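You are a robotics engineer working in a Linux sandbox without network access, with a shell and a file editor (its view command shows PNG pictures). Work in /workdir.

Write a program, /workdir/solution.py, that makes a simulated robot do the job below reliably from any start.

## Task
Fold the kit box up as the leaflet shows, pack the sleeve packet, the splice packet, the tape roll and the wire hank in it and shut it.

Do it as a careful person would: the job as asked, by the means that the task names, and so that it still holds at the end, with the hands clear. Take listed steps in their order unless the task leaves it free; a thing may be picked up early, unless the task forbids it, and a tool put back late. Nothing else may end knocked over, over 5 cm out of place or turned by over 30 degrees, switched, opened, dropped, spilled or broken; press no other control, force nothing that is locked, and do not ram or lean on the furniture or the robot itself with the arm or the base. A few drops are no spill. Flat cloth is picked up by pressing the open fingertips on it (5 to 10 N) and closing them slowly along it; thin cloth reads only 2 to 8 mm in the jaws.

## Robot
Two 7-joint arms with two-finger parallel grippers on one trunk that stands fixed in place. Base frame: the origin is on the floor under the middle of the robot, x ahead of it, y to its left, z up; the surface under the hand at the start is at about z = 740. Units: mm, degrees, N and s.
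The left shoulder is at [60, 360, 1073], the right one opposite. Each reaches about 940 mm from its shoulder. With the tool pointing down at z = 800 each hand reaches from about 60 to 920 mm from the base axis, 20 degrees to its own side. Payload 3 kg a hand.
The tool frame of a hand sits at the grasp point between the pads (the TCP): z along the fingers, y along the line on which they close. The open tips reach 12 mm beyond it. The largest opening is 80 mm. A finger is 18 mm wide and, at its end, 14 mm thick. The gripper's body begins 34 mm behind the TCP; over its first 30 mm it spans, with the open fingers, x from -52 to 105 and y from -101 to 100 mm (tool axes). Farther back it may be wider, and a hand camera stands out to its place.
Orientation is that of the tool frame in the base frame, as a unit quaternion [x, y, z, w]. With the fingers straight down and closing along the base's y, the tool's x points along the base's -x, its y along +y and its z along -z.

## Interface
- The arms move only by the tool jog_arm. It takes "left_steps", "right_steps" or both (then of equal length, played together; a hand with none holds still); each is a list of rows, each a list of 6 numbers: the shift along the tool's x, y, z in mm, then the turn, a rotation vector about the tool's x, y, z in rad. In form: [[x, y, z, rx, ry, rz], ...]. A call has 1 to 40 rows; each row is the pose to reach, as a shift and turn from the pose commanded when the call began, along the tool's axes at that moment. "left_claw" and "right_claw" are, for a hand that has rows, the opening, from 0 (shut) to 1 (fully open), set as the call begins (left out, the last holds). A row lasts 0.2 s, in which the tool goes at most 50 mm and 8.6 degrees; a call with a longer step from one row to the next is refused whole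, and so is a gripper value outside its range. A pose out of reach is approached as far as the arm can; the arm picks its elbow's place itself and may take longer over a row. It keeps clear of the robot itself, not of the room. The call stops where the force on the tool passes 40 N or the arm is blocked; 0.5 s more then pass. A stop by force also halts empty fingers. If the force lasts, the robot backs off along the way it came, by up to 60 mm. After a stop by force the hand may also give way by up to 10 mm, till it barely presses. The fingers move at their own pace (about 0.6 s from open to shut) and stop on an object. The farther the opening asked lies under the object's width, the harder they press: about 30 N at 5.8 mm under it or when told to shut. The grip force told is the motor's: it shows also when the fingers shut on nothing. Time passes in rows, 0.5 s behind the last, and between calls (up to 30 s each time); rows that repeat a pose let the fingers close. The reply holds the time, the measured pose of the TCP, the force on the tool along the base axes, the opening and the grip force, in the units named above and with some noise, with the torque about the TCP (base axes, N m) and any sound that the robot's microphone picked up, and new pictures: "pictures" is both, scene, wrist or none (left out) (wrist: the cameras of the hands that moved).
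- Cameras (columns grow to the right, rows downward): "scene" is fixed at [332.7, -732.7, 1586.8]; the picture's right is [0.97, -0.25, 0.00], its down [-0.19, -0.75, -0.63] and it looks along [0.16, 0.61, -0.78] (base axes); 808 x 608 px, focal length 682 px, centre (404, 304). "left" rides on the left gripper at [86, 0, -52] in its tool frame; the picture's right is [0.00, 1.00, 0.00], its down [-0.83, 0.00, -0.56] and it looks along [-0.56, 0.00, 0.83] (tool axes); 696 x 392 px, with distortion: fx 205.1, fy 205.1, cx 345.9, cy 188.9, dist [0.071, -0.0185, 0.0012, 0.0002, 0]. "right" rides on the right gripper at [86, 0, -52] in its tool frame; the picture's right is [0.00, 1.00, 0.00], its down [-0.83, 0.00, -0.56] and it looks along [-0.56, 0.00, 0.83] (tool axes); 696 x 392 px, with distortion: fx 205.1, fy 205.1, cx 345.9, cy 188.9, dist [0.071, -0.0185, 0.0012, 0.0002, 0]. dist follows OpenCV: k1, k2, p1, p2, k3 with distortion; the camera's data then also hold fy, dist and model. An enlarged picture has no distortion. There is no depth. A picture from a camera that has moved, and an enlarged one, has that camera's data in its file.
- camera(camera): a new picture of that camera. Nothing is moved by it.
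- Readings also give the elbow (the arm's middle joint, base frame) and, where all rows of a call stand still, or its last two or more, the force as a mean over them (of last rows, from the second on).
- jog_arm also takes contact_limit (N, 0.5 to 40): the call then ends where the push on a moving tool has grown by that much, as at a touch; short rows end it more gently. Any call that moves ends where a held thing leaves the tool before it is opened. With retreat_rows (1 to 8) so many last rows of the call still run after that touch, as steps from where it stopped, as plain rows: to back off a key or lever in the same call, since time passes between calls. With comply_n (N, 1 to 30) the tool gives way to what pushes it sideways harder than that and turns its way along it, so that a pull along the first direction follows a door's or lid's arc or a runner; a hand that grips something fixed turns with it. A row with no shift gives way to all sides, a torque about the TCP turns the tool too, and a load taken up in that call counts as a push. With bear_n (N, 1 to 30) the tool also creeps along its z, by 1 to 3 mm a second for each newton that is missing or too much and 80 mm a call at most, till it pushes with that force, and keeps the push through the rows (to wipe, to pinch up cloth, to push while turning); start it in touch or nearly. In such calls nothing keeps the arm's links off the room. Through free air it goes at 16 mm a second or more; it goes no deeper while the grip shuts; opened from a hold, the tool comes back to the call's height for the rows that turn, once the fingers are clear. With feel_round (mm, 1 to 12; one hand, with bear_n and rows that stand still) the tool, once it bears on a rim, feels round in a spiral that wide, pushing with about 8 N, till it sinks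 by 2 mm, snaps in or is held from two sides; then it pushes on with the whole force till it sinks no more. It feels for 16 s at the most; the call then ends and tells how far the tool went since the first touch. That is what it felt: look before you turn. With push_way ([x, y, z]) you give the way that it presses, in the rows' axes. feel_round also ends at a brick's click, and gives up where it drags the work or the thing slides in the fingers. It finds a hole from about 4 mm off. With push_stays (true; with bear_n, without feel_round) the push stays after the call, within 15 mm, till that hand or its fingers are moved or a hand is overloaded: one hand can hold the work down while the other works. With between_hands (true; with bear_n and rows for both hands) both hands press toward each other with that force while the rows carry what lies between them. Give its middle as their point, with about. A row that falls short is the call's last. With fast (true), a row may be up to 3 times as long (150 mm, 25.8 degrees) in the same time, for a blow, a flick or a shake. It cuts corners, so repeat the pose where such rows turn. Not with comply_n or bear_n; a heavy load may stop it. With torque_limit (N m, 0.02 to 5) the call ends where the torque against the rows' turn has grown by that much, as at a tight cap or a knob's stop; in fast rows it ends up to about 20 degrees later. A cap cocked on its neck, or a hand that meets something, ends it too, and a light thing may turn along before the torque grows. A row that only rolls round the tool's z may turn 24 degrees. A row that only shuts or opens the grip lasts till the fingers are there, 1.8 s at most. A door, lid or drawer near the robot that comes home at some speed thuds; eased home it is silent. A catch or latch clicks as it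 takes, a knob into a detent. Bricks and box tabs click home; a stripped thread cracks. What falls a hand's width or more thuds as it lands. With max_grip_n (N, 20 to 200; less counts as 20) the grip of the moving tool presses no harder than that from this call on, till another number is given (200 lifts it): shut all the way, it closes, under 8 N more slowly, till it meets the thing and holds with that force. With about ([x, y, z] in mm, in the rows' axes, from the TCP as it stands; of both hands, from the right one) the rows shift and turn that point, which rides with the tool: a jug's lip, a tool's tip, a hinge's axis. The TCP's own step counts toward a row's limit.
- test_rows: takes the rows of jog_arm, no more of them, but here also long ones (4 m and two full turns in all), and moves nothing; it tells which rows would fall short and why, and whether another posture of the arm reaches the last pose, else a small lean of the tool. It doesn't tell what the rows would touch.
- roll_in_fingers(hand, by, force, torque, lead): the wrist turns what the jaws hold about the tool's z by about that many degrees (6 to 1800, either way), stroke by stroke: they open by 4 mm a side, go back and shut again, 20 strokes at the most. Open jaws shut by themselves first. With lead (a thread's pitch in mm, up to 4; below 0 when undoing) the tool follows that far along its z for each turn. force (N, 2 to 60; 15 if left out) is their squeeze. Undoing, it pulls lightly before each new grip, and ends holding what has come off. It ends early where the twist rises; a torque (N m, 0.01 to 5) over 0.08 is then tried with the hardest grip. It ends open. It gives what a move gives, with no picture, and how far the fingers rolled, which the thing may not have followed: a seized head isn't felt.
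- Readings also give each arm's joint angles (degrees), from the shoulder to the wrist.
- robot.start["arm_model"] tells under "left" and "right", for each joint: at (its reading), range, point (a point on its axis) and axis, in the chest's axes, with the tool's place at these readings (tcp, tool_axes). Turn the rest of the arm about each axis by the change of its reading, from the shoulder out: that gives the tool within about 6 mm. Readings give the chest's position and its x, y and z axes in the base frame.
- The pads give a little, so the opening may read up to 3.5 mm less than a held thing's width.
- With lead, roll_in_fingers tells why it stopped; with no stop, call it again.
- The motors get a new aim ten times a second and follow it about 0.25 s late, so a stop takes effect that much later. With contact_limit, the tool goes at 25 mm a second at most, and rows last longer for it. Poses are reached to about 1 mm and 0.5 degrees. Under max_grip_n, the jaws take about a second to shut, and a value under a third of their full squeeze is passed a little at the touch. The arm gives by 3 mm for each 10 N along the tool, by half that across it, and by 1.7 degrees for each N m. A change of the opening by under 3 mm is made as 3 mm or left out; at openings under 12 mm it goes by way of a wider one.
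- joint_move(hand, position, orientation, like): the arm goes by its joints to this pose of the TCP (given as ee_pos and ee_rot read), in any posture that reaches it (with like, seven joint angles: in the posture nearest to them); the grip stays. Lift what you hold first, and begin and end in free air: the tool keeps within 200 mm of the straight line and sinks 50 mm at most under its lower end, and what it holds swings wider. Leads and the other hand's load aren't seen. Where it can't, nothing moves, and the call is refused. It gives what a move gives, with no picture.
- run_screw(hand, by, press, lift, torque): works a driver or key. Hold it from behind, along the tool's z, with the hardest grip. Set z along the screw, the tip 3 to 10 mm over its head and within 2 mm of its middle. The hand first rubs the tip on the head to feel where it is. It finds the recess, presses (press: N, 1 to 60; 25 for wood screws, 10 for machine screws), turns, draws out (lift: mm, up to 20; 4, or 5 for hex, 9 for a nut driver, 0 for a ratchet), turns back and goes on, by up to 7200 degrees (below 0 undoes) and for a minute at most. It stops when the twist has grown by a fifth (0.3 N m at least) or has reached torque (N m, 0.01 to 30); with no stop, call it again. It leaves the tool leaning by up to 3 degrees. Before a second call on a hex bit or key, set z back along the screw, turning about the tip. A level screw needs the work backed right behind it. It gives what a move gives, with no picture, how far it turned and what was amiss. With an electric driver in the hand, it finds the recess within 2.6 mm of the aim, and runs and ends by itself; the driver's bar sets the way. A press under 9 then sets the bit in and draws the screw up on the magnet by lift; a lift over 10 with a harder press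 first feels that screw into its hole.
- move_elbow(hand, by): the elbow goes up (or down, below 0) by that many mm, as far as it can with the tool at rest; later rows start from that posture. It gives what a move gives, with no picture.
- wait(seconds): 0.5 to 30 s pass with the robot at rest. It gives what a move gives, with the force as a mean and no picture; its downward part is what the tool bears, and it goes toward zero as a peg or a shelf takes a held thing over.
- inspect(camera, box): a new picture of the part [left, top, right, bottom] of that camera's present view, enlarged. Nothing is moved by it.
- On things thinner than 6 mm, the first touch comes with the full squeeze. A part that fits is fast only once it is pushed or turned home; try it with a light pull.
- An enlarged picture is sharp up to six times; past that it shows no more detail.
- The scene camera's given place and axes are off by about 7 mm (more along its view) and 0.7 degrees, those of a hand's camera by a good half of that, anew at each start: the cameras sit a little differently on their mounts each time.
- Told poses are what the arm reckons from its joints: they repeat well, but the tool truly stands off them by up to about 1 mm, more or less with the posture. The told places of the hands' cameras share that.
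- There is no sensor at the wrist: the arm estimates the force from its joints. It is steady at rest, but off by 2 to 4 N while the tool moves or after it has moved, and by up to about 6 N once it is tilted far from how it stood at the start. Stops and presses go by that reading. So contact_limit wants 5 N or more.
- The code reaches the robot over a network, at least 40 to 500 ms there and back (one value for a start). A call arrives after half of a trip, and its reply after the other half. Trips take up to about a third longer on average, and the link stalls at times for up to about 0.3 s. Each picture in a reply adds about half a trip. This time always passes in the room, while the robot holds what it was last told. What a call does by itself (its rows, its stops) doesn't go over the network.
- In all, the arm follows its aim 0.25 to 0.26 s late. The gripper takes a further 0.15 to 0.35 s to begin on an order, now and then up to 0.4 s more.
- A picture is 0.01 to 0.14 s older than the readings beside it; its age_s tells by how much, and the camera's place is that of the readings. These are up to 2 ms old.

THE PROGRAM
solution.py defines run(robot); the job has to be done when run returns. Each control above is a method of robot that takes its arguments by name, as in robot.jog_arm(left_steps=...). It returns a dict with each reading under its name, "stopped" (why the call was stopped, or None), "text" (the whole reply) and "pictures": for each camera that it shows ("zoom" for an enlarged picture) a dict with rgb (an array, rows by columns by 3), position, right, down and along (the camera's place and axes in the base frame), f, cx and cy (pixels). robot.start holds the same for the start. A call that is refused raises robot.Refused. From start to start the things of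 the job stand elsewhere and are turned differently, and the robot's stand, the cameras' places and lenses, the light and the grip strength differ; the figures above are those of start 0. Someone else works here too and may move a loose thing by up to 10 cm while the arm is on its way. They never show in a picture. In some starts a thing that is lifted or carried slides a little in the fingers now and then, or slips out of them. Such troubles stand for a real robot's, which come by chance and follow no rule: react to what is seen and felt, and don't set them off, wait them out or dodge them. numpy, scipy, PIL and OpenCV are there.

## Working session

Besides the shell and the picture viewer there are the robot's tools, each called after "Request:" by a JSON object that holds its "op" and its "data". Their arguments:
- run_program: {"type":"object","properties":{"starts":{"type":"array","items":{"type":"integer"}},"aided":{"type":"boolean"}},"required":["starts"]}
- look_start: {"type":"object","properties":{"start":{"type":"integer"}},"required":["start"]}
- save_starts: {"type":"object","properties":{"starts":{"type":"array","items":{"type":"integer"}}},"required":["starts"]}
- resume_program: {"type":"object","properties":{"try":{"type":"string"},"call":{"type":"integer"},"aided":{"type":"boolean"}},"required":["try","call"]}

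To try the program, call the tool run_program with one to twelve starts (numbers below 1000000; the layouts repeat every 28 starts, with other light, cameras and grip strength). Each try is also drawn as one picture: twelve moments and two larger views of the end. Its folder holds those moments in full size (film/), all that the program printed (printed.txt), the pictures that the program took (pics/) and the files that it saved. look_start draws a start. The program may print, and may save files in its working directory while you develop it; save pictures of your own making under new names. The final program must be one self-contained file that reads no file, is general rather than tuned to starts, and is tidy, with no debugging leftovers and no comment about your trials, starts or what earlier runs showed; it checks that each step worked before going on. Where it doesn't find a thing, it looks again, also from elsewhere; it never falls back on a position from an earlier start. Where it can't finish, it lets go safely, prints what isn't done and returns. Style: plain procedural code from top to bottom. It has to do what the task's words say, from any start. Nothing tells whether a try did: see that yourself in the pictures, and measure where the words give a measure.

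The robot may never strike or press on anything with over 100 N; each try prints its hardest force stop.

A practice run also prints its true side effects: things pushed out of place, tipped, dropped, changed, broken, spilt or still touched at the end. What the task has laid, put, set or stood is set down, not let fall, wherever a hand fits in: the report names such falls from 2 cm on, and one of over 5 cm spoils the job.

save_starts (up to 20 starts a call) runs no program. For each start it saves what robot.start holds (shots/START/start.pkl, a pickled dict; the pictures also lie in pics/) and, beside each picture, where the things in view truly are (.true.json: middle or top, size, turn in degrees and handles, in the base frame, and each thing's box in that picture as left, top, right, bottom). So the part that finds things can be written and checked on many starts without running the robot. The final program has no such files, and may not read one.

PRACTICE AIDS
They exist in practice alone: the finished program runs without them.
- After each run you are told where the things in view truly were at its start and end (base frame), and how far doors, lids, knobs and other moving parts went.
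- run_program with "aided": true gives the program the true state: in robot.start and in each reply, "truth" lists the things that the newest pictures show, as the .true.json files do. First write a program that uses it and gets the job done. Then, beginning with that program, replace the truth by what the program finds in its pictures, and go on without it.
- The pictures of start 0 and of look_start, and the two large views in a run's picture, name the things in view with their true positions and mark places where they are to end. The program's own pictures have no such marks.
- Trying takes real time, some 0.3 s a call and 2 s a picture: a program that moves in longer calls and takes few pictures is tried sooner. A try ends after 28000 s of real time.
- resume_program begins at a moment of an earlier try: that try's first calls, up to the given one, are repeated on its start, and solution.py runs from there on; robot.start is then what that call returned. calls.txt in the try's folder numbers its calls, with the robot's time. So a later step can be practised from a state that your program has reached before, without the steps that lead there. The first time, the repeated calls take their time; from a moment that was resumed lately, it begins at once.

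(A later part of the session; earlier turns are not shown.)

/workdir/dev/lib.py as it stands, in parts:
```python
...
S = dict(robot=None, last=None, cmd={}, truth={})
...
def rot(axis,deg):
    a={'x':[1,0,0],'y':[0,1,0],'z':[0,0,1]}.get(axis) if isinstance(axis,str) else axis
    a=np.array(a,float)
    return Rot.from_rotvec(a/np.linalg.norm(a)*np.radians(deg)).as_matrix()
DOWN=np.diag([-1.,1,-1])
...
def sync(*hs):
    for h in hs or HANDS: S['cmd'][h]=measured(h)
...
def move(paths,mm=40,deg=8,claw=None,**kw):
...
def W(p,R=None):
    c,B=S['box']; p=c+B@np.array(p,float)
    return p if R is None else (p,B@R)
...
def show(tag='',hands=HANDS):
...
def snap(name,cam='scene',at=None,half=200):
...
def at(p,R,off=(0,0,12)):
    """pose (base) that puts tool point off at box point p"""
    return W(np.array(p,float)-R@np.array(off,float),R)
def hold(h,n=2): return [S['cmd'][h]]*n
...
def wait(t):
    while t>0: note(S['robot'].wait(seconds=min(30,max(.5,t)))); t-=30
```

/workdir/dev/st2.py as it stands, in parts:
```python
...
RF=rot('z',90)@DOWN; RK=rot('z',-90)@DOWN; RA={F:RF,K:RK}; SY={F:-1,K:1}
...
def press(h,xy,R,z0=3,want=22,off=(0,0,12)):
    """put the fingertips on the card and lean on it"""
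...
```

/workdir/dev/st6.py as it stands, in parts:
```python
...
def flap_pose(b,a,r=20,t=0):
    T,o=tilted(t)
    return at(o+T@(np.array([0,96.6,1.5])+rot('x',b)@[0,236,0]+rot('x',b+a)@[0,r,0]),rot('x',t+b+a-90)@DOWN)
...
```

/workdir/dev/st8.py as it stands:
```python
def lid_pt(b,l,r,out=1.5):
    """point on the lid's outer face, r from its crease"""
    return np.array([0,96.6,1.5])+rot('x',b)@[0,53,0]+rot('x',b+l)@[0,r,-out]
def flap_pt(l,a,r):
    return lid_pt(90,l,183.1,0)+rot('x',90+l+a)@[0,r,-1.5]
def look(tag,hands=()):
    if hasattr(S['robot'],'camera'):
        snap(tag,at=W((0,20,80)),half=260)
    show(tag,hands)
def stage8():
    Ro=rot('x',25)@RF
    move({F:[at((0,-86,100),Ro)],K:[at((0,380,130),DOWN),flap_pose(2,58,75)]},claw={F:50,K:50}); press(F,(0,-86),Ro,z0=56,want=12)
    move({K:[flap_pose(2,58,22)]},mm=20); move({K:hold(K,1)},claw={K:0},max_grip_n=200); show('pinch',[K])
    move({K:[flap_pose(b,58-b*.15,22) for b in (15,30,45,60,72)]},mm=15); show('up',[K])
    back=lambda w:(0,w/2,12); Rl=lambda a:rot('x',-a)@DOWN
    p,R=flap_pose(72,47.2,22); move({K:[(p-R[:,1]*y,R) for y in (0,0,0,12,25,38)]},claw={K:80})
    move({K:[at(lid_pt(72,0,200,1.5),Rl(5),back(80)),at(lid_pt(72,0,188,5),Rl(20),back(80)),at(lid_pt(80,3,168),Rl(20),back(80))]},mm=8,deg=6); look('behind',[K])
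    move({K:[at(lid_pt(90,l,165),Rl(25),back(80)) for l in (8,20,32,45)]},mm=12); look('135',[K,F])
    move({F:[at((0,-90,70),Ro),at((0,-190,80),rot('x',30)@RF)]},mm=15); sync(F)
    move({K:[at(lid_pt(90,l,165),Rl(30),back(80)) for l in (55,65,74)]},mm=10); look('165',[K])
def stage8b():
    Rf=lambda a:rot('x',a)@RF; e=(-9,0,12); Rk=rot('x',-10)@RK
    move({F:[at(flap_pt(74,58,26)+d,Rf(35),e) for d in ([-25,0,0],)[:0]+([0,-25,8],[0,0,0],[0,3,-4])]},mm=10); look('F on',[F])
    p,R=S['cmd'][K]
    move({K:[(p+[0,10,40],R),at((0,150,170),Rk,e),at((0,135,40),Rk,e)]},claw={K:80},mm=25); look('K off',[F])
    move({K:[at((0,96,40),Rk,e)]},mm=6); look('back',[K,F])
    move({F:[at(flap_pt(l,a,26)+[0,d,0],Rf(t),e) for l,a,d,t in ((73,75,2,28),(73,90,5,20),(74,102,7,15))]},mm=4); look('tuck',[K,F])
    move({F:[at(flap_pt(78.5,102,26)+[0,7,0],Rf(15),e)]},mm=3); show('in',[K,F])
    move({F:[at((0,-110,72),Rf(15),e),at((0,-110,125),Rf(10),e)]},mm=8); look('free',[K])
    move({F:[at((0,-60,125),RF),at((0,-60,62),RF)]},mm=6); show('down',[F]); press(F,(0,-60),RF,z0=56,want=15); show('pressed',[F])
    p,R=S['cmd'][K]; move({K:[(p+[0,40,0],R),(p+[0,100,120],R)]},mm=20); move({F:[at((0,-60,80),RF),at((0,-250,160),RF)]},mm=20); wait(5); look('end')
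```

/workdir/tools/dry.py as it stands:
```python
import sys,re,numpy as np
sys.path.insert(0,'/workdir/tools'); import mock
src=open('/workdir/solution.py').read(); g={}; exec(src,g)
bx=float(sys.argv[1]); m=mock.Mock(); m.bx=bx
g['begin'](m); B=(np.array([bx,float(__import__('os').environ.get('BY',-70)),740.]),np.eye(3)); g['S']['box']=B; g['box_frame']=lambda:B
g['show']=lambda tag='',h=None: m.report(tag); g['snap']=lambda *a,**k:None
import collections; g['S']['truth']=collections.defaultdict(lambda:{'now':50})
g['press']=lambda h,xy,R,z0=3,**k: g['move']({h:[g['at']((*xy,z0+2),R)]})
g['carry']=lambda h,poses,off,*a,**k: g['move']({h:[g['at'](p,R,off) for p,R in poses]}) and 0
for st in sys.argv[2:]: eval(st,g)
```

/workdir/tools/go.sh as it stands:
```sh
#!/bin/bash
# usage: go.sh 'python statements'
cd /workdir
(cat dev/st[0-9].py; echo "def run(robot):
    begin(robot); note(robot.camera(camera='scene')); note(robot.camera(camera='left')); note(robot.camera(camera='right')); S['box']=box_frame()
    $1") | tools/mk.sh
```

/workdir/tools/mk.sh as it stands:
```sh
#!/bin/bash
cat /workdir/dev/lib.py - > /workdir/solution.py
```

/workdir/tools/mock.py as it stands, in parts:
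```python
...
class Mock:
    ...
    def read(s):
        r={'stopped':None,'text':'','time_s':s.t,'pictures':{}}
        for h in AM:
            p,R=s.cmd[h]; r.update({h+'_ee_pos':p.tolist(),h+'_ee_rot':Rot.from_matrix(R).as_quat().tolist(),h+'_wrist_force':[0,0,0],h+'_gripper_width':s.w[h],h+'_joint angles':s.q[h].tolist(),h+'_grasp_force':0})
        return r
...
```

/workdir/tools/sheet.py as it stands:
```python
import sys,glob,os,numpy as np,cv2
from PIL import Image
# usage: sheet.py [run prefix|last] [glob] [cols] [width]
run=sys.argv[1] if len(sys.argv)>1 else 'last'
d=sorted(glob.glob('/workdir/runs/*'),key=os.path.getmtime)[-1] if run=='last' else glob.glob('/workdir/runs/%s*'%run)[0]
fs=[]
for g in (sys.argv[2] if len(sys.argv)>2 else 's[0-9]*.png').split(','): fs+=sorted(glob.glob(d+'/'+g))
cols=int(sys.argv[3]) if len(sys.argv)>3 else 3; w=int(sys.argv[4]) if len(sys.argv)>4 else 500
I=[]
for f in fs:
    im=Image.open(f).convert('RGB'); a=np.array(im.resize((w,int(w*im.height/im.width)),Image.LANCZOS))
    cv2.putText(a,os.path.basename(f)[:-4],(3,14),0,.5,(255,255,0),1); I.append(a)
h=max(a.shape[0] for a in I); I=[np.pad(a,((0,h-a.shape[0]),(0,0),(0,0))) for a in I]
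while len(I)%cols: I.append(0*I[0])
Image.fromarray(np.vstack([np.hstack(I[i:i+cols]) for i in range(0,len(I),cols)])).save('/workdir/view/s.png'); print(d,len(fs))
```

View /workdir/start0/pics/000_scene.png

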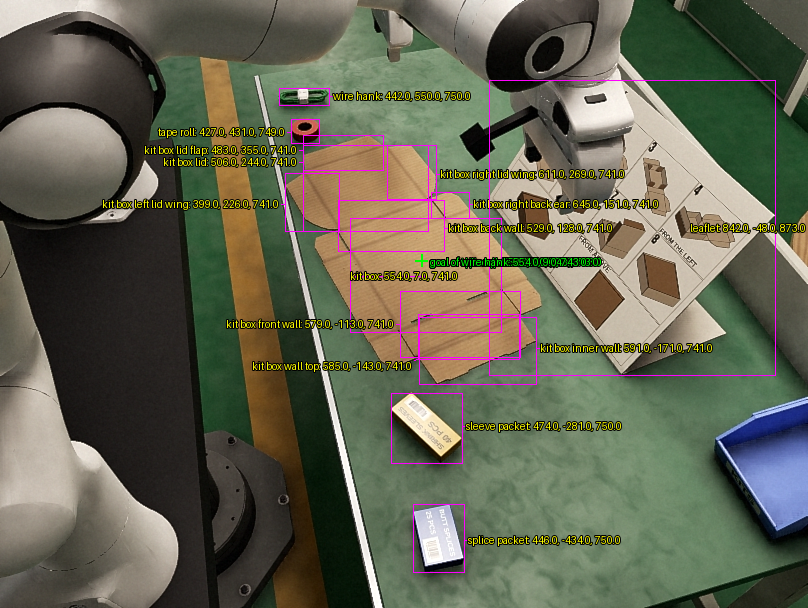

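View /workdir/runs/045_start10/film/11_523s.png

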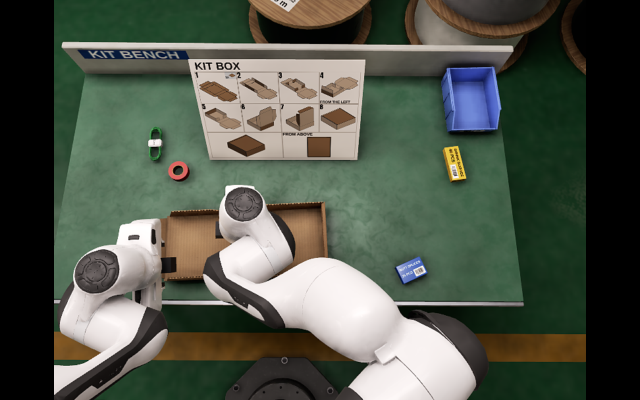

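View /workdir/view/leaf.png

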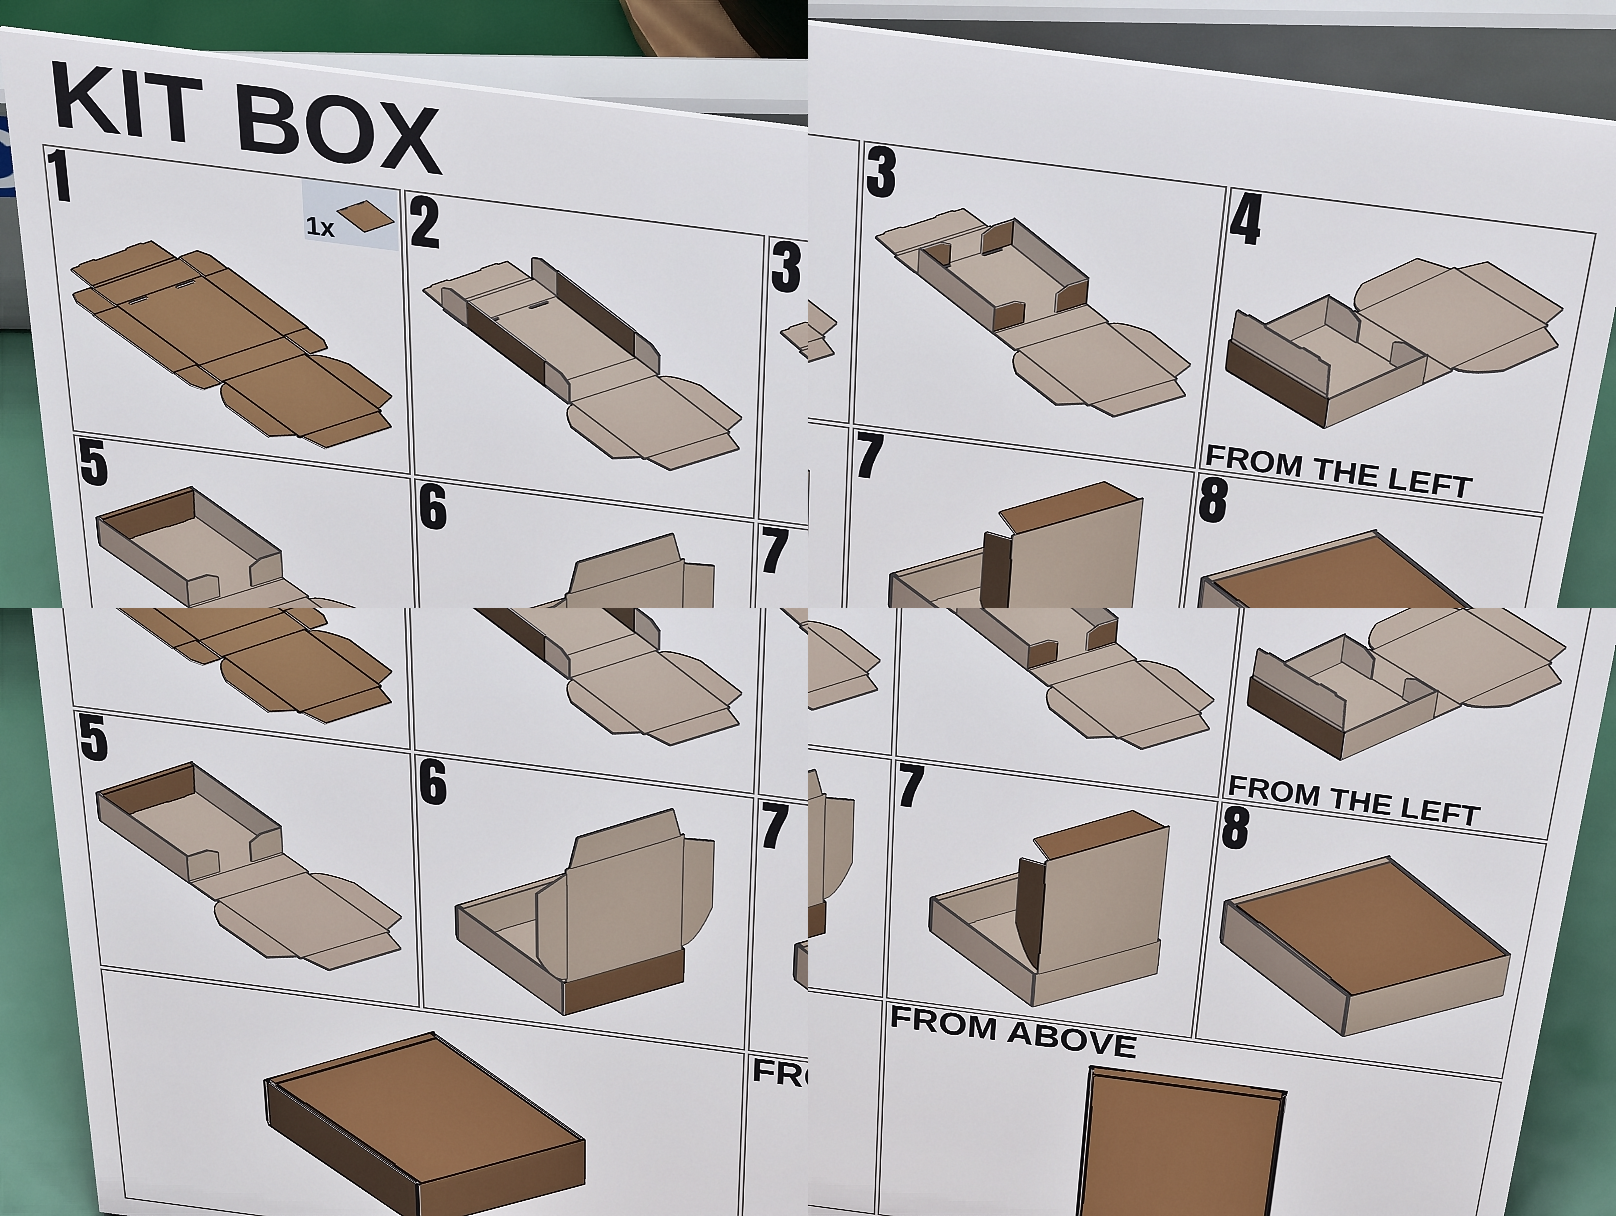

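```bash
cd /workdir && python - <<'E'
s=open('dev/st8.py').read()
a=s.index('def stage8():'); b=s.index('def stage8b():')
s=s[:a]+'''def stage8():
    Ro=rot('x',38)@RF
    move({F:[at((0,-86,100),Ro)],K:[at((0,380,130),DOWN),flap_pose(2,58,75)]},claw={F:50,K:50}); press(F,(0,-86),Ro,z0=56,want=14)
    move({K:[flap_pose(2,58,22)]},mm=20); move({K:hold(K,1)},claw={K:0},max_grip_n=200); show('pinch',[K])
    move({K:[flap_pose(b,58-b*.15,22) for b in (15,30,45,60,72)]},mm=15); show('up',[K])
    back=lambda w:(0,w/2,12); Rl=lambda a:rot('x',-a)@DOWN
    p,R=flap_pose(72,47.2,22); move({K:[(p-R[:,1]*y,R) for y in (0,0,0,10,20,28)]},claw={K:60})
    move({K:[at(lid_pt(72,0,200,1.5),Rl(5),back(60)),at(lid_pt(72,0,188,5),Rl(20),back(60)),at(lid_pt(80,3,165),Rl(25),back(60))]},mm=8,deg=6); look('behind',[K])
    move({K:[at(lid_pt(90,l,160),Rl(30),back(60)) for l in (8,20,32,40)]},mm=12); look('130',[K,F])
    move({F:[at((0,-90,72),Ro),at((0,-190,85),Ro)]},mm=15); sync(F); show('F off',[K])
    for l,w in ((46,48),(52,36),(58,24),(64,12),(70,0)): move({K:[at(lid_pt(90,l,160),Rl(35),back(w))]*2},mm=10,claw={K:w})
    look('160',[K])
'''+s[b:]
s=s.replace("move({F:[at(flap_pt(74,58,26)+d,Rf(35),e) for d in ([-25,0,0],)[:0]+([0,-25,8],[0,0,0],[0,3,-4])]},mm=10)","move({F:[at(flap_pt(74,58,26)+d,Rf(38),e) for d in ([0,-25,8],[0,0,0],[0,3,-4])]},mm=10)")
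open('dev/st8.py','w').write(s)
E
tools/go.sh 'stage8(); stage8b()'; for x in 450 556 640; do BY=-60 python tools/dry.py $x "move({K:[at((0,285,150),RK)],F:[at((0,120,110),rot('x',12)@RF)]})" "show('go')" 'stage8()' 'stage8b()'; echo; echo; done
```

```text
go: g73  low135 X16 | pinch: g80  low18 X47 | up: g80  low30 X47 | behind: g80  low30 X47 | 130: g15 body/l5@9.12 low30 X47 | F off: g24  low44 X38 | 160: g80  low57 X30 | F on: g25  low51 X34 | K off: g9 fing/black@17.0 low51 X49 | back: g80  low51 X49 | tuck: g80  low63 X49 | in: g80  low67 X49 | free: g80  low67 X49 | down: g73  low67 X49 | pressed: g72  low67 X49 | end: g80  low67 X49 | 

go: g63  low135 X3 | pinch: g80  low18 X47 | up: g80  low30 X47 | behind: g80  low30 X47 | 130: g9 body/l5@9.12 low30 X47 | F off: g15 body/l5@10.0 low44 X38 | 160: g80  low57 X30 | F on: g25  low51 X34 | K off: g9 fing/black@17.0 low51 X49 | back: g80  low51 X49 | tuck: g80  low63 X49 | in: g80  low67 X49 | free: g80  low67 X49 | down: g59  low67 X49 | pressed: g59  low67 X49 | end: g76  low67 X49 | 

go: g56  low135 X3 | pinch: g80  low18 X47 | up: g80  low30 X47 | behind: g80  low30 X47 | 130: g11 body/l5@9.12 low30 X47 | F off: g18 body/l5@10.0 low44 X38 | 160: g80  low57 X30 | F on: g25  low51 X34 | K off: g9 fing/black@17.0 low51 X49 | back: g80  low51 X49 | tuck: g80  low63 X49 | in: g80  low67 X49 | free: g80  low67 X49 | down: g45  low67 X49 | pressed: g45  low67 X49 | end: g62  low67 X49 | 
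```

Request:
{"op": "resume_program", "data": {"try": "045_start10", "call": 237, "aided": true}}

```text
start 10: the program ran to its end; ended at 611 s after 45 calls; force stops 0; side effects: none; picture: runs/046_start10/film.png
truly, at the start (base frame, mm): kit box middle [556.0, -53.0, 741.0], turned 1.0 degrees; sleeve packet middle [791.0, -521.0, 750.0], turned -171.0 degrees; kit box inside top [556.0, -52.0, 743.0], turned 1.0 degrees; splice packet middle [490.0, -382.0, 750.0], turned -66.0 degrees; tape roll middle [764.0, 256.0, 749.0], turned 157.0 degrees; wire hank middle [847.0, 332.0, 750.0], turned -176.0 degrees; kit box inner wall middle [558.0, -236.0, 741.0], turned to -0.0 degrees (shut 90.0, open 0.0); kit box wall top middle [558.0, -206.0, 741.0], turned to -0.0 degrees (shut 90.0, open 0.0); kit box front wall middle [558.0, -176.0, 741.0], turned to -0.0 degrees (shut 90.0, open 0.0); kit box lid middle [553.0, 188.0, 741.0], turned to 0.0 degrees (shut 90.0, open 0.0); kit box right front ear middle [676.0, -174.0, 741.0], turned to -0.0 degrees (shut 90.0, open 0.0); kit box lid flap middle [552.0, 301.0, 741.0], turned to 0.0 degrees (shut 90.0, open 0.0); kit box right lid wing middle [661.0, 193.0, 741.0], turned to 0.0 degrees (shut 90.0, open 0.0); kit box left lid wing middle [445.0, 190.0, 741.0], turned to 0.0 degrees (shut 90.0, open 0.0); kit box back wall middle [555.0, 70.0, 741.0], turned to -0.0 degrees (shut 90.0, open 0.0); kit box left front ear middle [440.0, -177.0, 741.0], turned to -0.0 degrees (shut 90.0, open 0.0)
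truly, at the end (base frame, mm): kit box middle [566.0, -62.0, 741.0], turned 3.0 degrees; sleeve packet middle [791.0, -521.0, 750.0], turned -171.0 degrees; kit box inside top [566.0, -60.0, 743.0], turned 3.0 degrees; splice packet middle [490.0, -382.0, 750.0], turned -66.0 degrees; tape roll middle [764.0, 256.0, 749.0], turned 157.0 degrees; wire hank middle [847.0, 332.0, 750.0], turned -176.0 degrees; kit box lid middle [552.0, 179.0, 745.0], turned to -1.9 degrees (shut 90.0, open 0.0); kit box right lid wing middle [639.0, 187.0, 766.0], turned to 88.8 degrees (shut 90.0, open 0.0); kit box left lid wing middle [465.0, 177.0, 766.0], turned to 90.0 degrees (shut 90.0, open 0.0); kit box back wall middle [559.0, 61.0, 743.0], turned to 2.6 degrees (shut 90.0, open 0.0); kit box right back ear middle [623.0, 36.0, 769.0], turned to 87.0 degrees (shut 90.0, open 0.0); kit box wall top middle [572.0, -155.0, 795.0], turned to 83.5 degrees (shut 90.0, open 0.0); kit box left back ear middle [498.0, 28.0, 769.0], turned to 89.7 degrees (shut 90.0, open 0.0); kit box lid flap middle [546.0, 283.0, 764.0], turned to 52.4 degrees (shut 90.0, open 0.0); kit box front wall middle [572.0, -159.0, 768.0], turned to 89.5 degrees (shut 90.0, open 0.0); kit box inner wall middle [572.0, -151.0, 769.0], turned to 95.7 degrees (shut 90.0, open 0.0)
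truly, parts that move: kit box inner wall turns from 90 (shut) to 0 (open) degrees: -0 at the start, -0 to 99.2 on the way, 95.7 at the end; kit box wall top turns from 90 (shut) to 0 (open) degrees: -0 at the start, -0 to 83.5 on the way, 83.5 at the end; kit box front wall turns from 90 (shut) to 0 (open) degrees: -0 at the start, -0 to 89.7 on the way, 89.5 at the end; kit box lid turns from 90 (shut) to 0 (open) degrees: 0 at the start, -1.9 to 10 on the way, -1.9 at the end; kit box right front ear turns from 90 (shut) to 0 (open) degrees: -0 at the start, -0 to 89.7 on the way, 89.7 at the end; kit box lid flap turns from 90 (shut) to 0 (open) degrees: 0 at the start, -14 to 100.2 on the way, 52.4 at the end; kit box right lid wing turns from 90 (shut) to 0 (open) degrees: 0 at the start, 0 to 151.8 on the way, 88.8 at the end; kit box left lid wing turns from 90 (shut) to 0 (open) degrees: 0 at the start, 0 to 153.8 on the way, 90 at the end
press 1 12 pinch t=536 Ls=89 Rs=89 Lf=90 Rf=90 F=90 T=81 I=98 Lid=-2 Lw=90 Fl=59 box[0, -1, 1] y3 t0 |l [-1.5, 344.3, 29.3] F[-1.6, 3.0, 2.0] w3
up t=542 T=83 I=96 Lid=10 Fl=46 box[0, -2, 1] y3 t0 |l [-1.5, 159.0, 246.2] F[-1.0, 2.1, 2.5] w3
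behind t=548 Lb=90 Rb=87 B=3 box[0, -2, 1] y3 t0 |l [-1.1, 100.7, 230.2] F[-1.7, 1.6, 1.3] w60
130 t=552  box[0, -2, 1] y3 t0 |l [-0.7, -31.1, 192.9] F[0.7, 1.4, 2.2] w60 |r [0.6, -86.7, 62.3] F[0.4, 1.0, 13.6] w50
F off t=556  box[0, -2, 1] y3 t0 |l [-1.0, -30.9, 193.0] F[1.3, 1.4, 1.3] w60
160 t=562  box[0, -2, 1] y3 t0 |l [-0.6, -53.4, 111.2] F[-0.8, 0.6, 1.7] w0
F on t=566  box[0, -2, 1] y3 t0 |r [0.8, -103.8, 79.8] F[0.0, 0.5, 1.4] w50
K off t=572 Lid=-2 Rw=89 box[0, -2, 1] y3 t0 |r [0.2, -103.9, 79.9] F[-0.4, 0.3, 0.9] w50
back t=574  box[0, -2, 1] y3 t0 |l [-1.1, 104.8, 38.3] F[-0.5, 3.3, 0.0] w80 |r [0.0, -103.8, 79.8] F[0.3, 0.7, 0.6] w50
tuck t=578  box[0, -2, 1] y3 t0 |l [-1.1, 104.9, 38.4] F[-0.1, 0.3, 0.0] w80 |r [0.5, -84.3, 77.7] F[0.0, -1.4, -0.2] w50
in t=580  box[0, -2, 1] y3 t0 |l [-1.2, 104.9, 38.4] F[-0.2, 0.3, 0.0] w80 |r [0.3, -86.1, 63.2] F[-0.8, -1.0, 1.5] w50
free t=583  box[0, -2, 1] y3 t0 |l [-1.1, 104.9, 38.3] F[-0.2, -0.1, 0.3] w80
down t=589  box[0, -2, 1] y3 t0 |r [0.3, -60.3, 63.1] F[1.3, -1.0, -0.1] w50
press 4 1 pressed t=598  box[0, -2, 1] y3 t0 |r [0.9, -60.2, 38.2] F[-0.5, 0.5, 0.7] w50
end t=610 Fl=52 box[0, -2, 1] y3 t0
```

```bash
cd /workdir && python tools/sheet.py 046 'film/0[0-5]*.png' 3 520
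```

```text
/workdir/runs/046_start10 6
```

View /workdir/view/s.png

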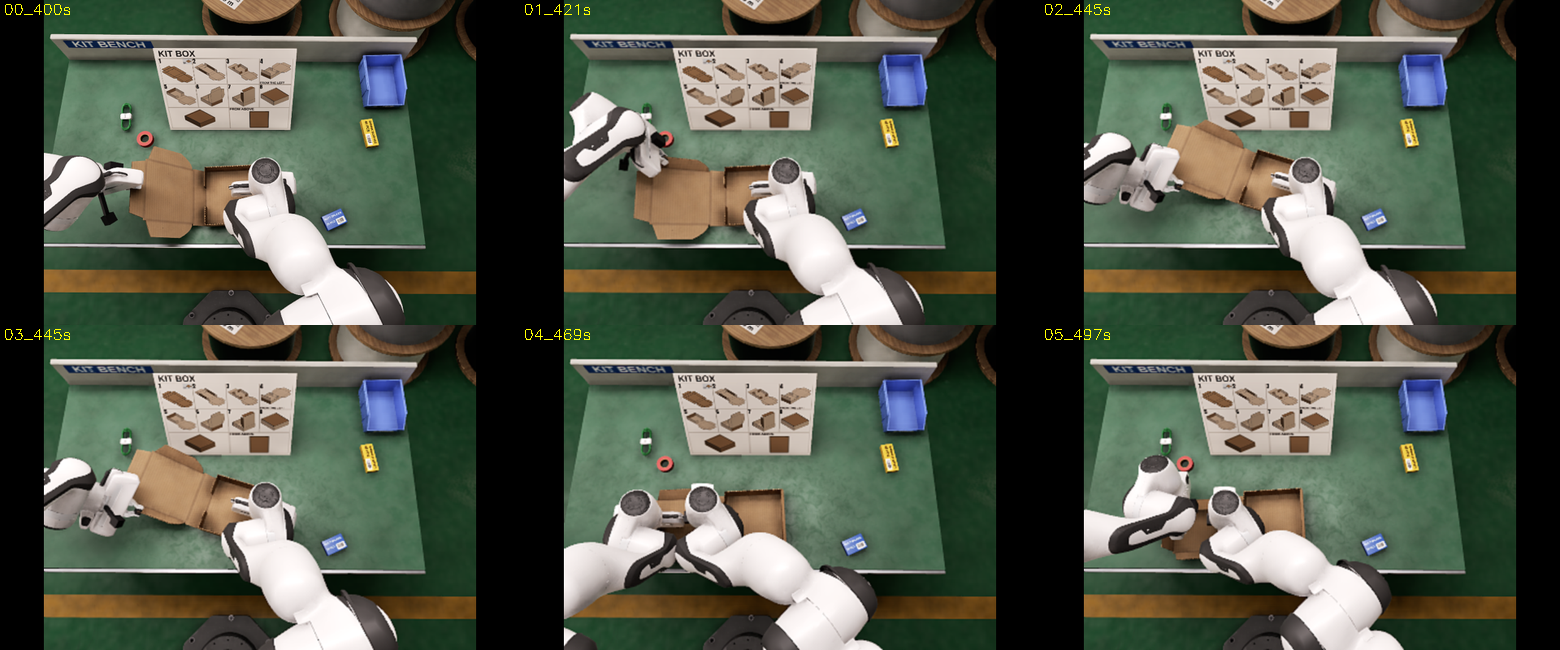

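```bash
cd /workdir
python - <<'E'
s=open('dev/st8.py').read()
a=s.index('def flap_pt('); 
s=s[:a]+'''def flap_pt(l,a,r,b=90,out=1.5):
    return lid_pt(b,l,183.1,0)+rot('x',b+l+a)@[0,r,-out]
def look(tag,hands=()):
    if hasattr(S['robot'],'camera'):
        snap(tag,at=W((0,20,80)),half=260)
    show(tag,hands)
def stage8():
    Ro=rot('x',40)@RF; Rl=lambda a:rot('x',-a)@DOWN; back=lambda w:(0,w/2,12)
    P=lambda b,l,a,lean,w:at(flap_pt(l,a,9,b),Rl(lean),back(w))
    move({F:[at((0,-86,100),Ro)],K:[at((0,380,130),DOWN),flap_pose(2,58,75)]},claw={F:50,K:50}); press(F,(0,-86),Ro,z0=56,want=14)
    move({K:[flap_pose(2,58,21)]},mm=20); move({K:hold(K,1)},claw={K:0},max_grip_n=200); show('pinch',[K])
    move({K:[P(b,l,a,90-b-l-a,3) for b,l,a in ((15,0,56),(30,1,54),(45,3,51),(56,8,48),(66,18,44))]},mm=15); show('up',[K])
    for w in (13,23,33,44): move({K:[P(66,18,44,-38,w)]*2},claw={K:w})
    look('open',[K])
    move({K:[P(72,18,52,-15,44),P(82,18,58,10,44),P(90,22,58,30,44),P(90,36,58,38,44)]},mm=10,deg=5); look('126',[K,F])
    move({F:[at((0,-90,72),Ro),at((0,-220,85),Ro)]},mm=15); sync(F); show('F off',[K])
    move({K:[P(90,l,58,t,44) for l,t in ((48,26),(60,14),(70,5),(80,0),(86,0))]},mm=10); look('down',[K]); wait(5)
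    move({K:[P(b,l,58,t,44) for b,l,t in ((90,70,5),(85,58,15),(76,52,25),(66,48,30),(56,44,30),(46,40,30))]},mm=12); look('eased',[K])
    p,R=S['cmd'][K]; move({K:[(p+[0,20,50],R),(p+[0,150,60],R)]},mm=15); look('free')
'''
open('dev/st8.py','w').write(s)
E
tools/go.sh 'stage8()'; for x in 450 556 640; do BY=-60 python tools/dry.py $x "move({K:[at((0,285,150),RK)],F:[at((0,120,110),rot('x',12)@RF)]})" "show('go')" 'stage8()'; echo; echo; done
```

```text
go: g73  low135 X16 | pinch: g80  low17 X48 | up: g74  low26 X48 | open: g55  low26 X48 | 126: g40  low26 X48 | F off: g37  low40 X39 | down: g10 body/black@13.15 low53 X31 | eased: g12 body/black@14.0 low53 X31 | free: g80  low53 X31 | 

go: g63  low135 X3 | pinch: g80  low17 X48 | up: g67  low26 X48 | open: g49  low26 X48 | 126: g35  low26 X48 | F off: g30  low40 X39 | down: g10 body/black@13.15 low53 X31 | eased: g12 body/black@14.0 low53 X31 | free: g80  low53 X31 | 

go: g56  low135 X3 | pinch: g80  low17 X48 | up: g69  low26 X48 | open: g50  low26 X48 | 126: g36  low26 X48 | F off: g30  low40 X39 | down: g10 body/black@13.15 low53 X31 | eased: g12 body/black@14.0 low53 X31 | free: g80  low53 X31 | 
```

```bash
cd /workdir && python - <<'E'
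s=open('dev/st8.py').read()
s=s.replace("""    P=lambda b,l,a,lean,w:at(flap_pt(l,a,9,b),Rl(lean),back(w))
""","""    P=lambda b,l,a,lean,w:at(flap_pt(l,a,9,b),Rl(lean),back(w)) if lean<180-b-l-a else at(flap_pt(l,a,0,b),Rl(lean),back(w+18))
""")
s=s.replace("P(90,22,58,30,44),P(90,36,58,38,44)","P(90,22,58,20,44),P(90,36,58,28,44)")
s=s.replace("((48,26),(60,14),(70,5),(80,0),(86,0))","((48,24),(60,18),(70,12),(78,8),(84,5))").replace("(0,-220,85)","(0,-240,85)")
s=s.replace("(90,70,5),(85,58,15),(76,52,25)","(90,70,12),(85,58,20),(76,52,25)")
open('dev/st8.py','w').write(s)
E
tools/go.sh 'stage8()'; for x in 556; do BY=-60 python tools/dry.py $x "move({K:[at((0,285,150),RK)],F:[at((0,120,110),rot('x',12)@RF)]})" "show('go')" 'stage8()'; echo; echo; done
```

```text
go: g63  low135 X3 | pinch: g80  low17 X48 | up: g67  low26 X48 | open: g49  low26 X48 | 126: g17 body/l5@11.19 low26 X48 | F off: g12 body/l5@12.0 low40 X39 | down: g25  low53 X31 | eased: g27  low53 X31 | free: g80  low53 X31 | 
```

Request:
{"op": "resume_program", "data": {"try": "045_start10", "call": 237, "aided": true}}

```text
start 10: the program ran to its end; ended at 580 s after 26 calls; force stops 0; side effects: none; picture: runs/047_start10/film.png
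truly, at the start (base frame, mm): kit box middle [556.0, -53.0, 741.0], turned 1.0 degrees; sleeve packet middle [791.0, -521.0, 750.0], turned -171.0 degrees; kit box inside top [556.0, -52.0, 743.0], turned 1.0 degrees; splice packet middle [490.0, -382.0, 750.0], turned -66.0 degrees; tape roll middle [764.0, 256.0, 749.0], turned 157.0 degrees; wire hank middle [847.0, 332.0, 750.0], turned -176.0 degrees; kit box inner wall middle [558.0, -236.0, 741.0], turned to -0.0 degrees (shut 90.0, open 0.0); kit box wall top middle [558.0, -206.0, 741.0], turned to -0.0 degrees (shut 90.0, open 0.0); kit box front wall middle [558.0, -176.0, 741.0], turned to -0.0 degrees (shut 90.0, open 0.0); kit box lid middle [553.0, 188.0, 741.0], turned to 0.0 degrees (shut 90.0, open 0.0); kit box right front ear middle [676.0, -174.0, 741.0], turned to -0.0 degrees (shut 90.0, open 0.0); kit box lid flap middle [552.0, 301.0, 741.0], turned to 0.0 degrees (shut 90.0, open 0.0); kit box right lid wing middle [661.0, 193.0, 741.0], turned to 0.0 degrees (shut 90.0, open 0.0); kit box left lid wing middle [445.0, 190.0, 741.0], turned to 0.0 degrees (shut 90.0, open 0.0); kit box back wall middle [555.0, 70.0, 741.0], turned to -0.0 degrees (shut 90.0, open 0.0); kit box left front ear middle [440.0, -177.0, 741.0], turned to -0.0 degrees (shut 90.0, open 0.0)
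truly, at the end (base frame, mm): kit box middle [570.0, -156.0, 741.0], turned 3.0 degrees; sleeve packet middle [791.0, -521.0, 750.0], turned -171.0 degrees; kit box inside top [570.0, -155.0, 743.0], turned 3.0 degrees; splice packet middle [490.0, -382.0, 750.0], turned -66.0 degrees; tape roll middle [764.0, 256.0, 749.0], turned 157.0 degrees; wire hank middle [847.0, 332.0, 750.0], turned -176.0 degrees; kit box wall top middle [575.0, -250.0, 795.0], turned to 84.8 degrees (shut 90.0, open 0.0); kit box front wall middle [575.0, -253.0, 768.0], turned to 89.5 degrees (shut 90.0, open 0.0); kit box inner wall middle [575.0, -246.0, 769.0], turned to 94.3 degrees (shut 90.0, open 0.0); kit box right front ear middle [638.0, -246.0, 769.0], turned to 89.6 degrees (shut 90.0, open 0.0); kit box left front ear middle [512.0, -253.0, 769.0], turned to 89.6 degrees (shut 90.0, open 0.0); kit box right side middle [662.0, -152.0, 768.0], turned to 89.0 degrees (shut 90.0, open 0.0); kit box left side middle [478.0, -161.0, 768.0], turned to 89.0 degrees (shut 90.0, open 0.0); kit box left back ear middle [503.0, -66.0, 769.0], turned to 89.6 degrees (shut 90.0, open 0.0); kit box right back ear middle [628.0, -58.0, 769.0], turned to 86.7 degrees (shut 90.0, open 0.0); kit box lid flap middle [553.0, 186.0, 776.0], turned to 57.5 degrees (shut 90.0, open 0.0)
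truly, parts that move: kit box inner wall turns from 90 (shut) to 0 (open) degrees: -0 at the start, -0 to 98.2 on the way, 94.3 at the end; kit box wall top turns from 90 (shut) to 0 (open) degrees: -0 at the start, -0 to 84.8 on the way, 84.8 at the end; kit box front wall turns from 90 (shut) to 0 (open) degrees: -0 at the start, -0 to 89.6 on the way, 89.5 at the end; kit box lid turns from 90 (shut) to 0 (open) degrees: 0 at the start, -1.6 to 4.8 on the way, -1.3 at the end; kit box right front ear turns from 90 (shut) to 0 (open) degrees: -0 at the start, -0 to 89.6 on the way, 89.6 at the end; kit box lid flap turns from 90 (shut) to 0 (open) degrees: 0 at the start, 0 to 72.9 on the way, 57.5 at the end; kit box right lid wing turns from 90 (shut) to 0 (open) degrees: 0 at the start, 0 to 88.8 on the way, 88.7 at the end; kit box left lid wing turns from 90 (shut) to 0 (open) degrees: 0 at the start, 0 to 90 on the way, 90 at the end
press 1 15 pinch t=536 Ls=89 Rs=89 Lf=90 Rf=90 F=90 T=81 I=98 Lid=-2 Rw=89 Fl=59 box[0, -1, 1] y3 t0 |l [-1.1, 343.9, 28.5] F[-0.1, 1.9, 1.6] w3
up t=542 Lb=90 Rb=87 T=85 I=94 Lid=5 Fl=73 box[-1, -88, 16] y3 t8 |l [-1.8, 132.3, 239.4] F[-0.1, 1.9, -1.0] w3
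open t=547 B=5 box[-1, -96, 1] y3 t0 |l [-1.4, 116.2, 226.3] F[-0.3, 3.1, 0.5] w44
126 t=553 Lid=-1 box[-1, -96, 1] y3 t0 |l [-1.3, -38.5, 218.4] F[-1.0, 2.4, 2.2] w44 |r [-0.1, -85.8, 57.7] F[-0.6, 2.5, 2.1] w50
F off t=557 Lw=90 box[-1, -96, 1] y3 t0 |l [-1.3, -38.5, 218.7] F[-0.0, 1.7, 1.8] w44
down t=562  box[-1, -96, 1] y3 t0 |l [-0.8, -117.0, 76.7] F[-0.5, 0.3, 1.4] w44
eased t=576  box[-1, -96, 1] y3 t0 |l [-1.2, 121.3, 240.2] F[-1.2, -1.2, 1.3] w44
free t=580 Fl=58 box[-1, -96, 1] y3 t0
```

```bash
cd /workdir
python - <<'E'
s=open('dev/st8.py').read()
a=s.index('def stage8():')
s=s[:a]+'''def stage8():
    Ro=rot('x',40)@RF; Rl=lambda a:rot('x',-a)@DOWN; back=lambda w:(0,w/2,12)
    P=lambda b,l,a,lean,w:at(flap_pt(l,a,12,b),Rl(lean),back(w)) if lean<180-b-l-a else at(flap_pt(l,a,0,b),Rl(lean),back(w+24))
    move({F:[at((0,-86,100),Ro)],K:[at((0,380,130),DOWN),flap_pose(2,58,75)]},claw={F:50,K:44}); press(F,(0,-86),Ro,z0=56,want=14)
    move({K:[flap_pose(1,58,24)]},mm=20); move({K:hold(K,3)+[flap_pose(1,70,12)]},claw={K:16},mm=5); move({K:hold(K,1)},claw={K:0},max_grip_n=200); show('pinch',[K])
    move({K:[flap_pose(b,a,12+b/60) for b,a in ((12,60),(24,56),(36,54),(48,51),(60,49),(72,47),(85,45))]},mm=15); show('up',[K])
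    for w in (12,20,28,36,44): move({K:[P(85,0,45,-40,w)]*2},claw={K:w})
    look('open',[K])
    move({K:[P(90,0,52,-20,44),P(90,10,58,5,44),P(90,22,58,15,44),P(90,36,58,24,44)]},mm=10,deg=5); look('126',[K,F])
    move({F:[at((0,-90,72),Ro),at((0,-240,85),Ro)]},mm=15); sync(F); show('F off',[K])
    move({K:[P(90,l,58,t,44) for l,t in ((48,22),(60,18),(70,12),(78,8),(84,5))]},mm=10); look('down',[K]); wait(5)
    move({K:[P(b,l,58,t,44) for b,l,t in ((90,70,12),(85,58,20),(76,52,25),(66,48,30),(56,44,30),(46,40,30))]},mm=12); look('eased',[K])
    p,R=S['cmd'][K]; move({K:[(p+[0,20,50],R),(p+[0,150,60],R)]},mm=15); look('free')
'''
open('dev/st8.py','w').write(s)
E
tools/go.sh 'stage8()'; for x in 556; do BY=-60 python tools/dry.py $x "move({K:[at((0,285,150),RK)],F:[at((0,120,110),rot('x',12)@RF)]})" "show('go')" 'stage8()'; echo; echo; done
```

```text
go: g63  low135 X3 | pinch: g80  low14 X48 | up: g47  low26 X48 | open: g28  low26 X48 | 126: g10 body/l5@13.16 low26 X48 | F off: g4 body/l5@14.0 low40 X39 | down: g22  low53 X31 | eased: g24  low53 X31 | free: g80  low53 X31 | 
```

Request:
{"op": "resume_program", "data": {"try": "045_start10", "call": 237, "aided": true}}

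```text
start 10: the program ran to its end; ended at 584 s after 28 calls; force stops 0; side effects: none; picture: runs/048_start10/film.png
truly, at the start (base frame, mm): kit box middle [556.0, -53.0, 741.0], turned 1.0 degrees; sleeve packet middle [791.0, -521.0, 750.0], turned -171.0 degrees; kit box inside top [556.0, -52.0, 743.0], turned 1.0 degrees; splice packet middle [490.0, -382.0, 750.0], turned -66.0 degrees; tape roll middle [764.0, 256.0, 749.0], turned 157.0 degrees; wire hank middle [847.0, 332.0, 750.0], turned -176.0 degrees; kit box inner wall middle [558.0, -236.0, 741.0], turned to -0.0 degrees (shut 90.0, open 0.0); kit box wall top middle [558.0, -206.0, 741.0], turned to -0.0 degrees (shut 90.0, open 0.0); kit box front wall middle [558.0, -176.0, 741.0], turned to -0.0 degrees (shut 90.0, open 0.0); kit box lid middle [553.0, 188.0, 741.0], turned to 0.0 degrees (shut 90.0, open 0.0); kit box right front ear middle [676.0, -174.0, 741.0], turned to -0.0 degrees (shut 90.0, open 0.0); kit box lid flap middle [552.0, 301.0, 741.0], turned to 0.0 degrees (shut 90.0, open 0.0); kit box right lid wing middle [661.0, 193.0, 741.0], turned to 0.0 degrees (shut 90.0, open 0.0); kit box left lid wing middle [445.0, 190.0, 741.0], turned to 0.0 degrees (shut 90.0, open 0.0); kit box back wall middle [555.0, 70.0, 741.0], turned to -0.0 degrees (shut 90.0, open 0.0); kit box left front ear middle [440.0, -177.0, 741.0], turned to -0.0 degrees (shut 90.0, open 0.0)
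truly, at the end (base frame, mm): kit box middle [564.0, -29.0, 741.0], turned 4.0 degrees; sleeve packet middle [791.0, -521.0, 750.0], turned -171.0 degrees; kit box inside top [564.0, -28.0, 743.0], turned 4.0 degrees; splice packet middle [490.0, -382.0, 750.0], turned -66.0 degrees; tape roll middle [764.0, 256.0, 749.0], turned 157.0 degrees; wire hank middle [847.0, 332.0, 750.0], turned -176.0 degrees; kit box lid flap middle [553.0, 134.0, 969.0], turned to 57.5 degrees (shut 90.0, open 0.0); kit box wall top middle [570.0, -123.0, 795.0], turned to 82.1 degrees (shut 90.0, open 0.0); kit box front wall middle [570.0, -126.0, 768.0], turned to 89.5 degrees (shut 90.0, open 0.0); kit box inner wall middle [569.0, -119.0, 769.0], turned to 97.1 degrees (shut 90.0, open 0.0); kit box lid middle [554.0, 129.0, 865.0], turned to 36.7 degrees (shut 90.0, open 0.0); kit box left front ear middle [507.0, -127.0, 769.0], turned to 89.6 degrees (shut 90.0, open 0.0); kit box right front ear middle [632.0, -119.0, 769.0], turned to 89.6 degrees (shut 90.0, open 0.0); kit box right lid wing middle [642.0, 115.0, 873.0], turned to 88.7 degrees (shut 90.0, open 0.0); kit box left lid wing middle [468.0, 104.0, 873.0], turned to 90.0 degrees (shut 90.0, open 0.0); kit box left side middle [472.0, -35.0, 768.0], turned to 88.8 degrees (shut 90.0, open 0.0)
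truly, parts that move: kit box inner wall turns from 90 (shut) to 0 (open) degrees: -0 at the start, -0 to 98.2 on the way, 97.1 at the end; kit box wall top turns from 90 (shut) to 0 (open) degrees: -0 at the start, -0 to 82.1 on the way, 82.1 at the end; kit box front wall turns from 90 (shut) to 0 (open) degrees: -0 at the start, -0 to 89.6 on the way, 89.5 at the end; kit box lid turns from 90 (shut) to 0 (open) degrees: 0 at the start, -1.4 to 74.7 on the way, 36.7 at the end; kit box right front ear turns from 90 (shut) to 0 (open) degrees: -0 at the start, -0 to 89.6 on the way, 89.6 at the end; kit box lid flap turns from 90 (shut) to 0 (open) degrees: 0 at the start, 0 to 90.1 on the way, 57.5 at the end; kit box right lid wing turns from 90 (shut) to 0 (open) degrees: 0 at the start, 0 to 88.8 on the way, 88.7 at the end; kit box left lid wing turns from 90 (shut) to 0 (open) degrees: 0 at the start, 0 to 90 on the way, 90 at the end
press 1 12 pinch t=538 Ls=89 Lf=90 Rf=90 F=90 T=82 I=97 Lid=-1 Lw=90 Rw=89 Fl=70 box[0, 0, 1] y3 t0 |l [-1.6, 336.1, 17.1] F[0.1, -1.4, 1.5] w3
up t=545 Lid=9 Fl=43 box[0, 1, 3] y3 t1 |l [-1.4, 109.7, 246.8] F[1.9, 2.4, -0.3] w3
open t=552 Lid=8 Fl=70 box[0, 1, 2] y4 t0 |l [-1.5, 94.5, 233.1] F[-0.6, 1.5, 0.4] w44
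  SHORT left h row 16 (row 16: the arm would meet the other arm; short by 7.0 mm and 2.0 degrees)
126 t=557 Rs=89 Lid=26 Fl=90 box[0, 1, 1] y4 t0 |l [-0.1, -26.2, 228.6] F[1.9, 0.2, 5.9] w44 |r [0.4, -85.1, 62.5] F[-1.1, 3.8, 15.3] w50
F off t=561 Lid=30 Fl=86 box[-1, 1, 1] y4 t0 |l [-0.9, -25.7, 227.6] F[-0.7, 0.0, 6.1] w44
down t=566 Lid=75 Fl=64 box[-1, 26, 1] y4 t0 |l [-1.9, -119.5, 75.2] F[-0.4, -0.4, 1.7] w44
eased t=579 Lb=89 Rb=87 Lid=37 Fl=58 box[0, 31, 1] y4 t0 |l [-1.1, 119.2, 238.8] F[-0.6, -0.9, 0.4] w44
free t=583  box[0, 31, 1] y4 t0
```

```bash
cd /workdir && python tools/sheet.py 048 's0*.png' 3 500; tail -2 runs/048_start10/calls.txt | cut -c1-100
```

```text
/workdir/runs/048_start10 5
264 583.1 s jog_arm
265 583.4 s inspect
```

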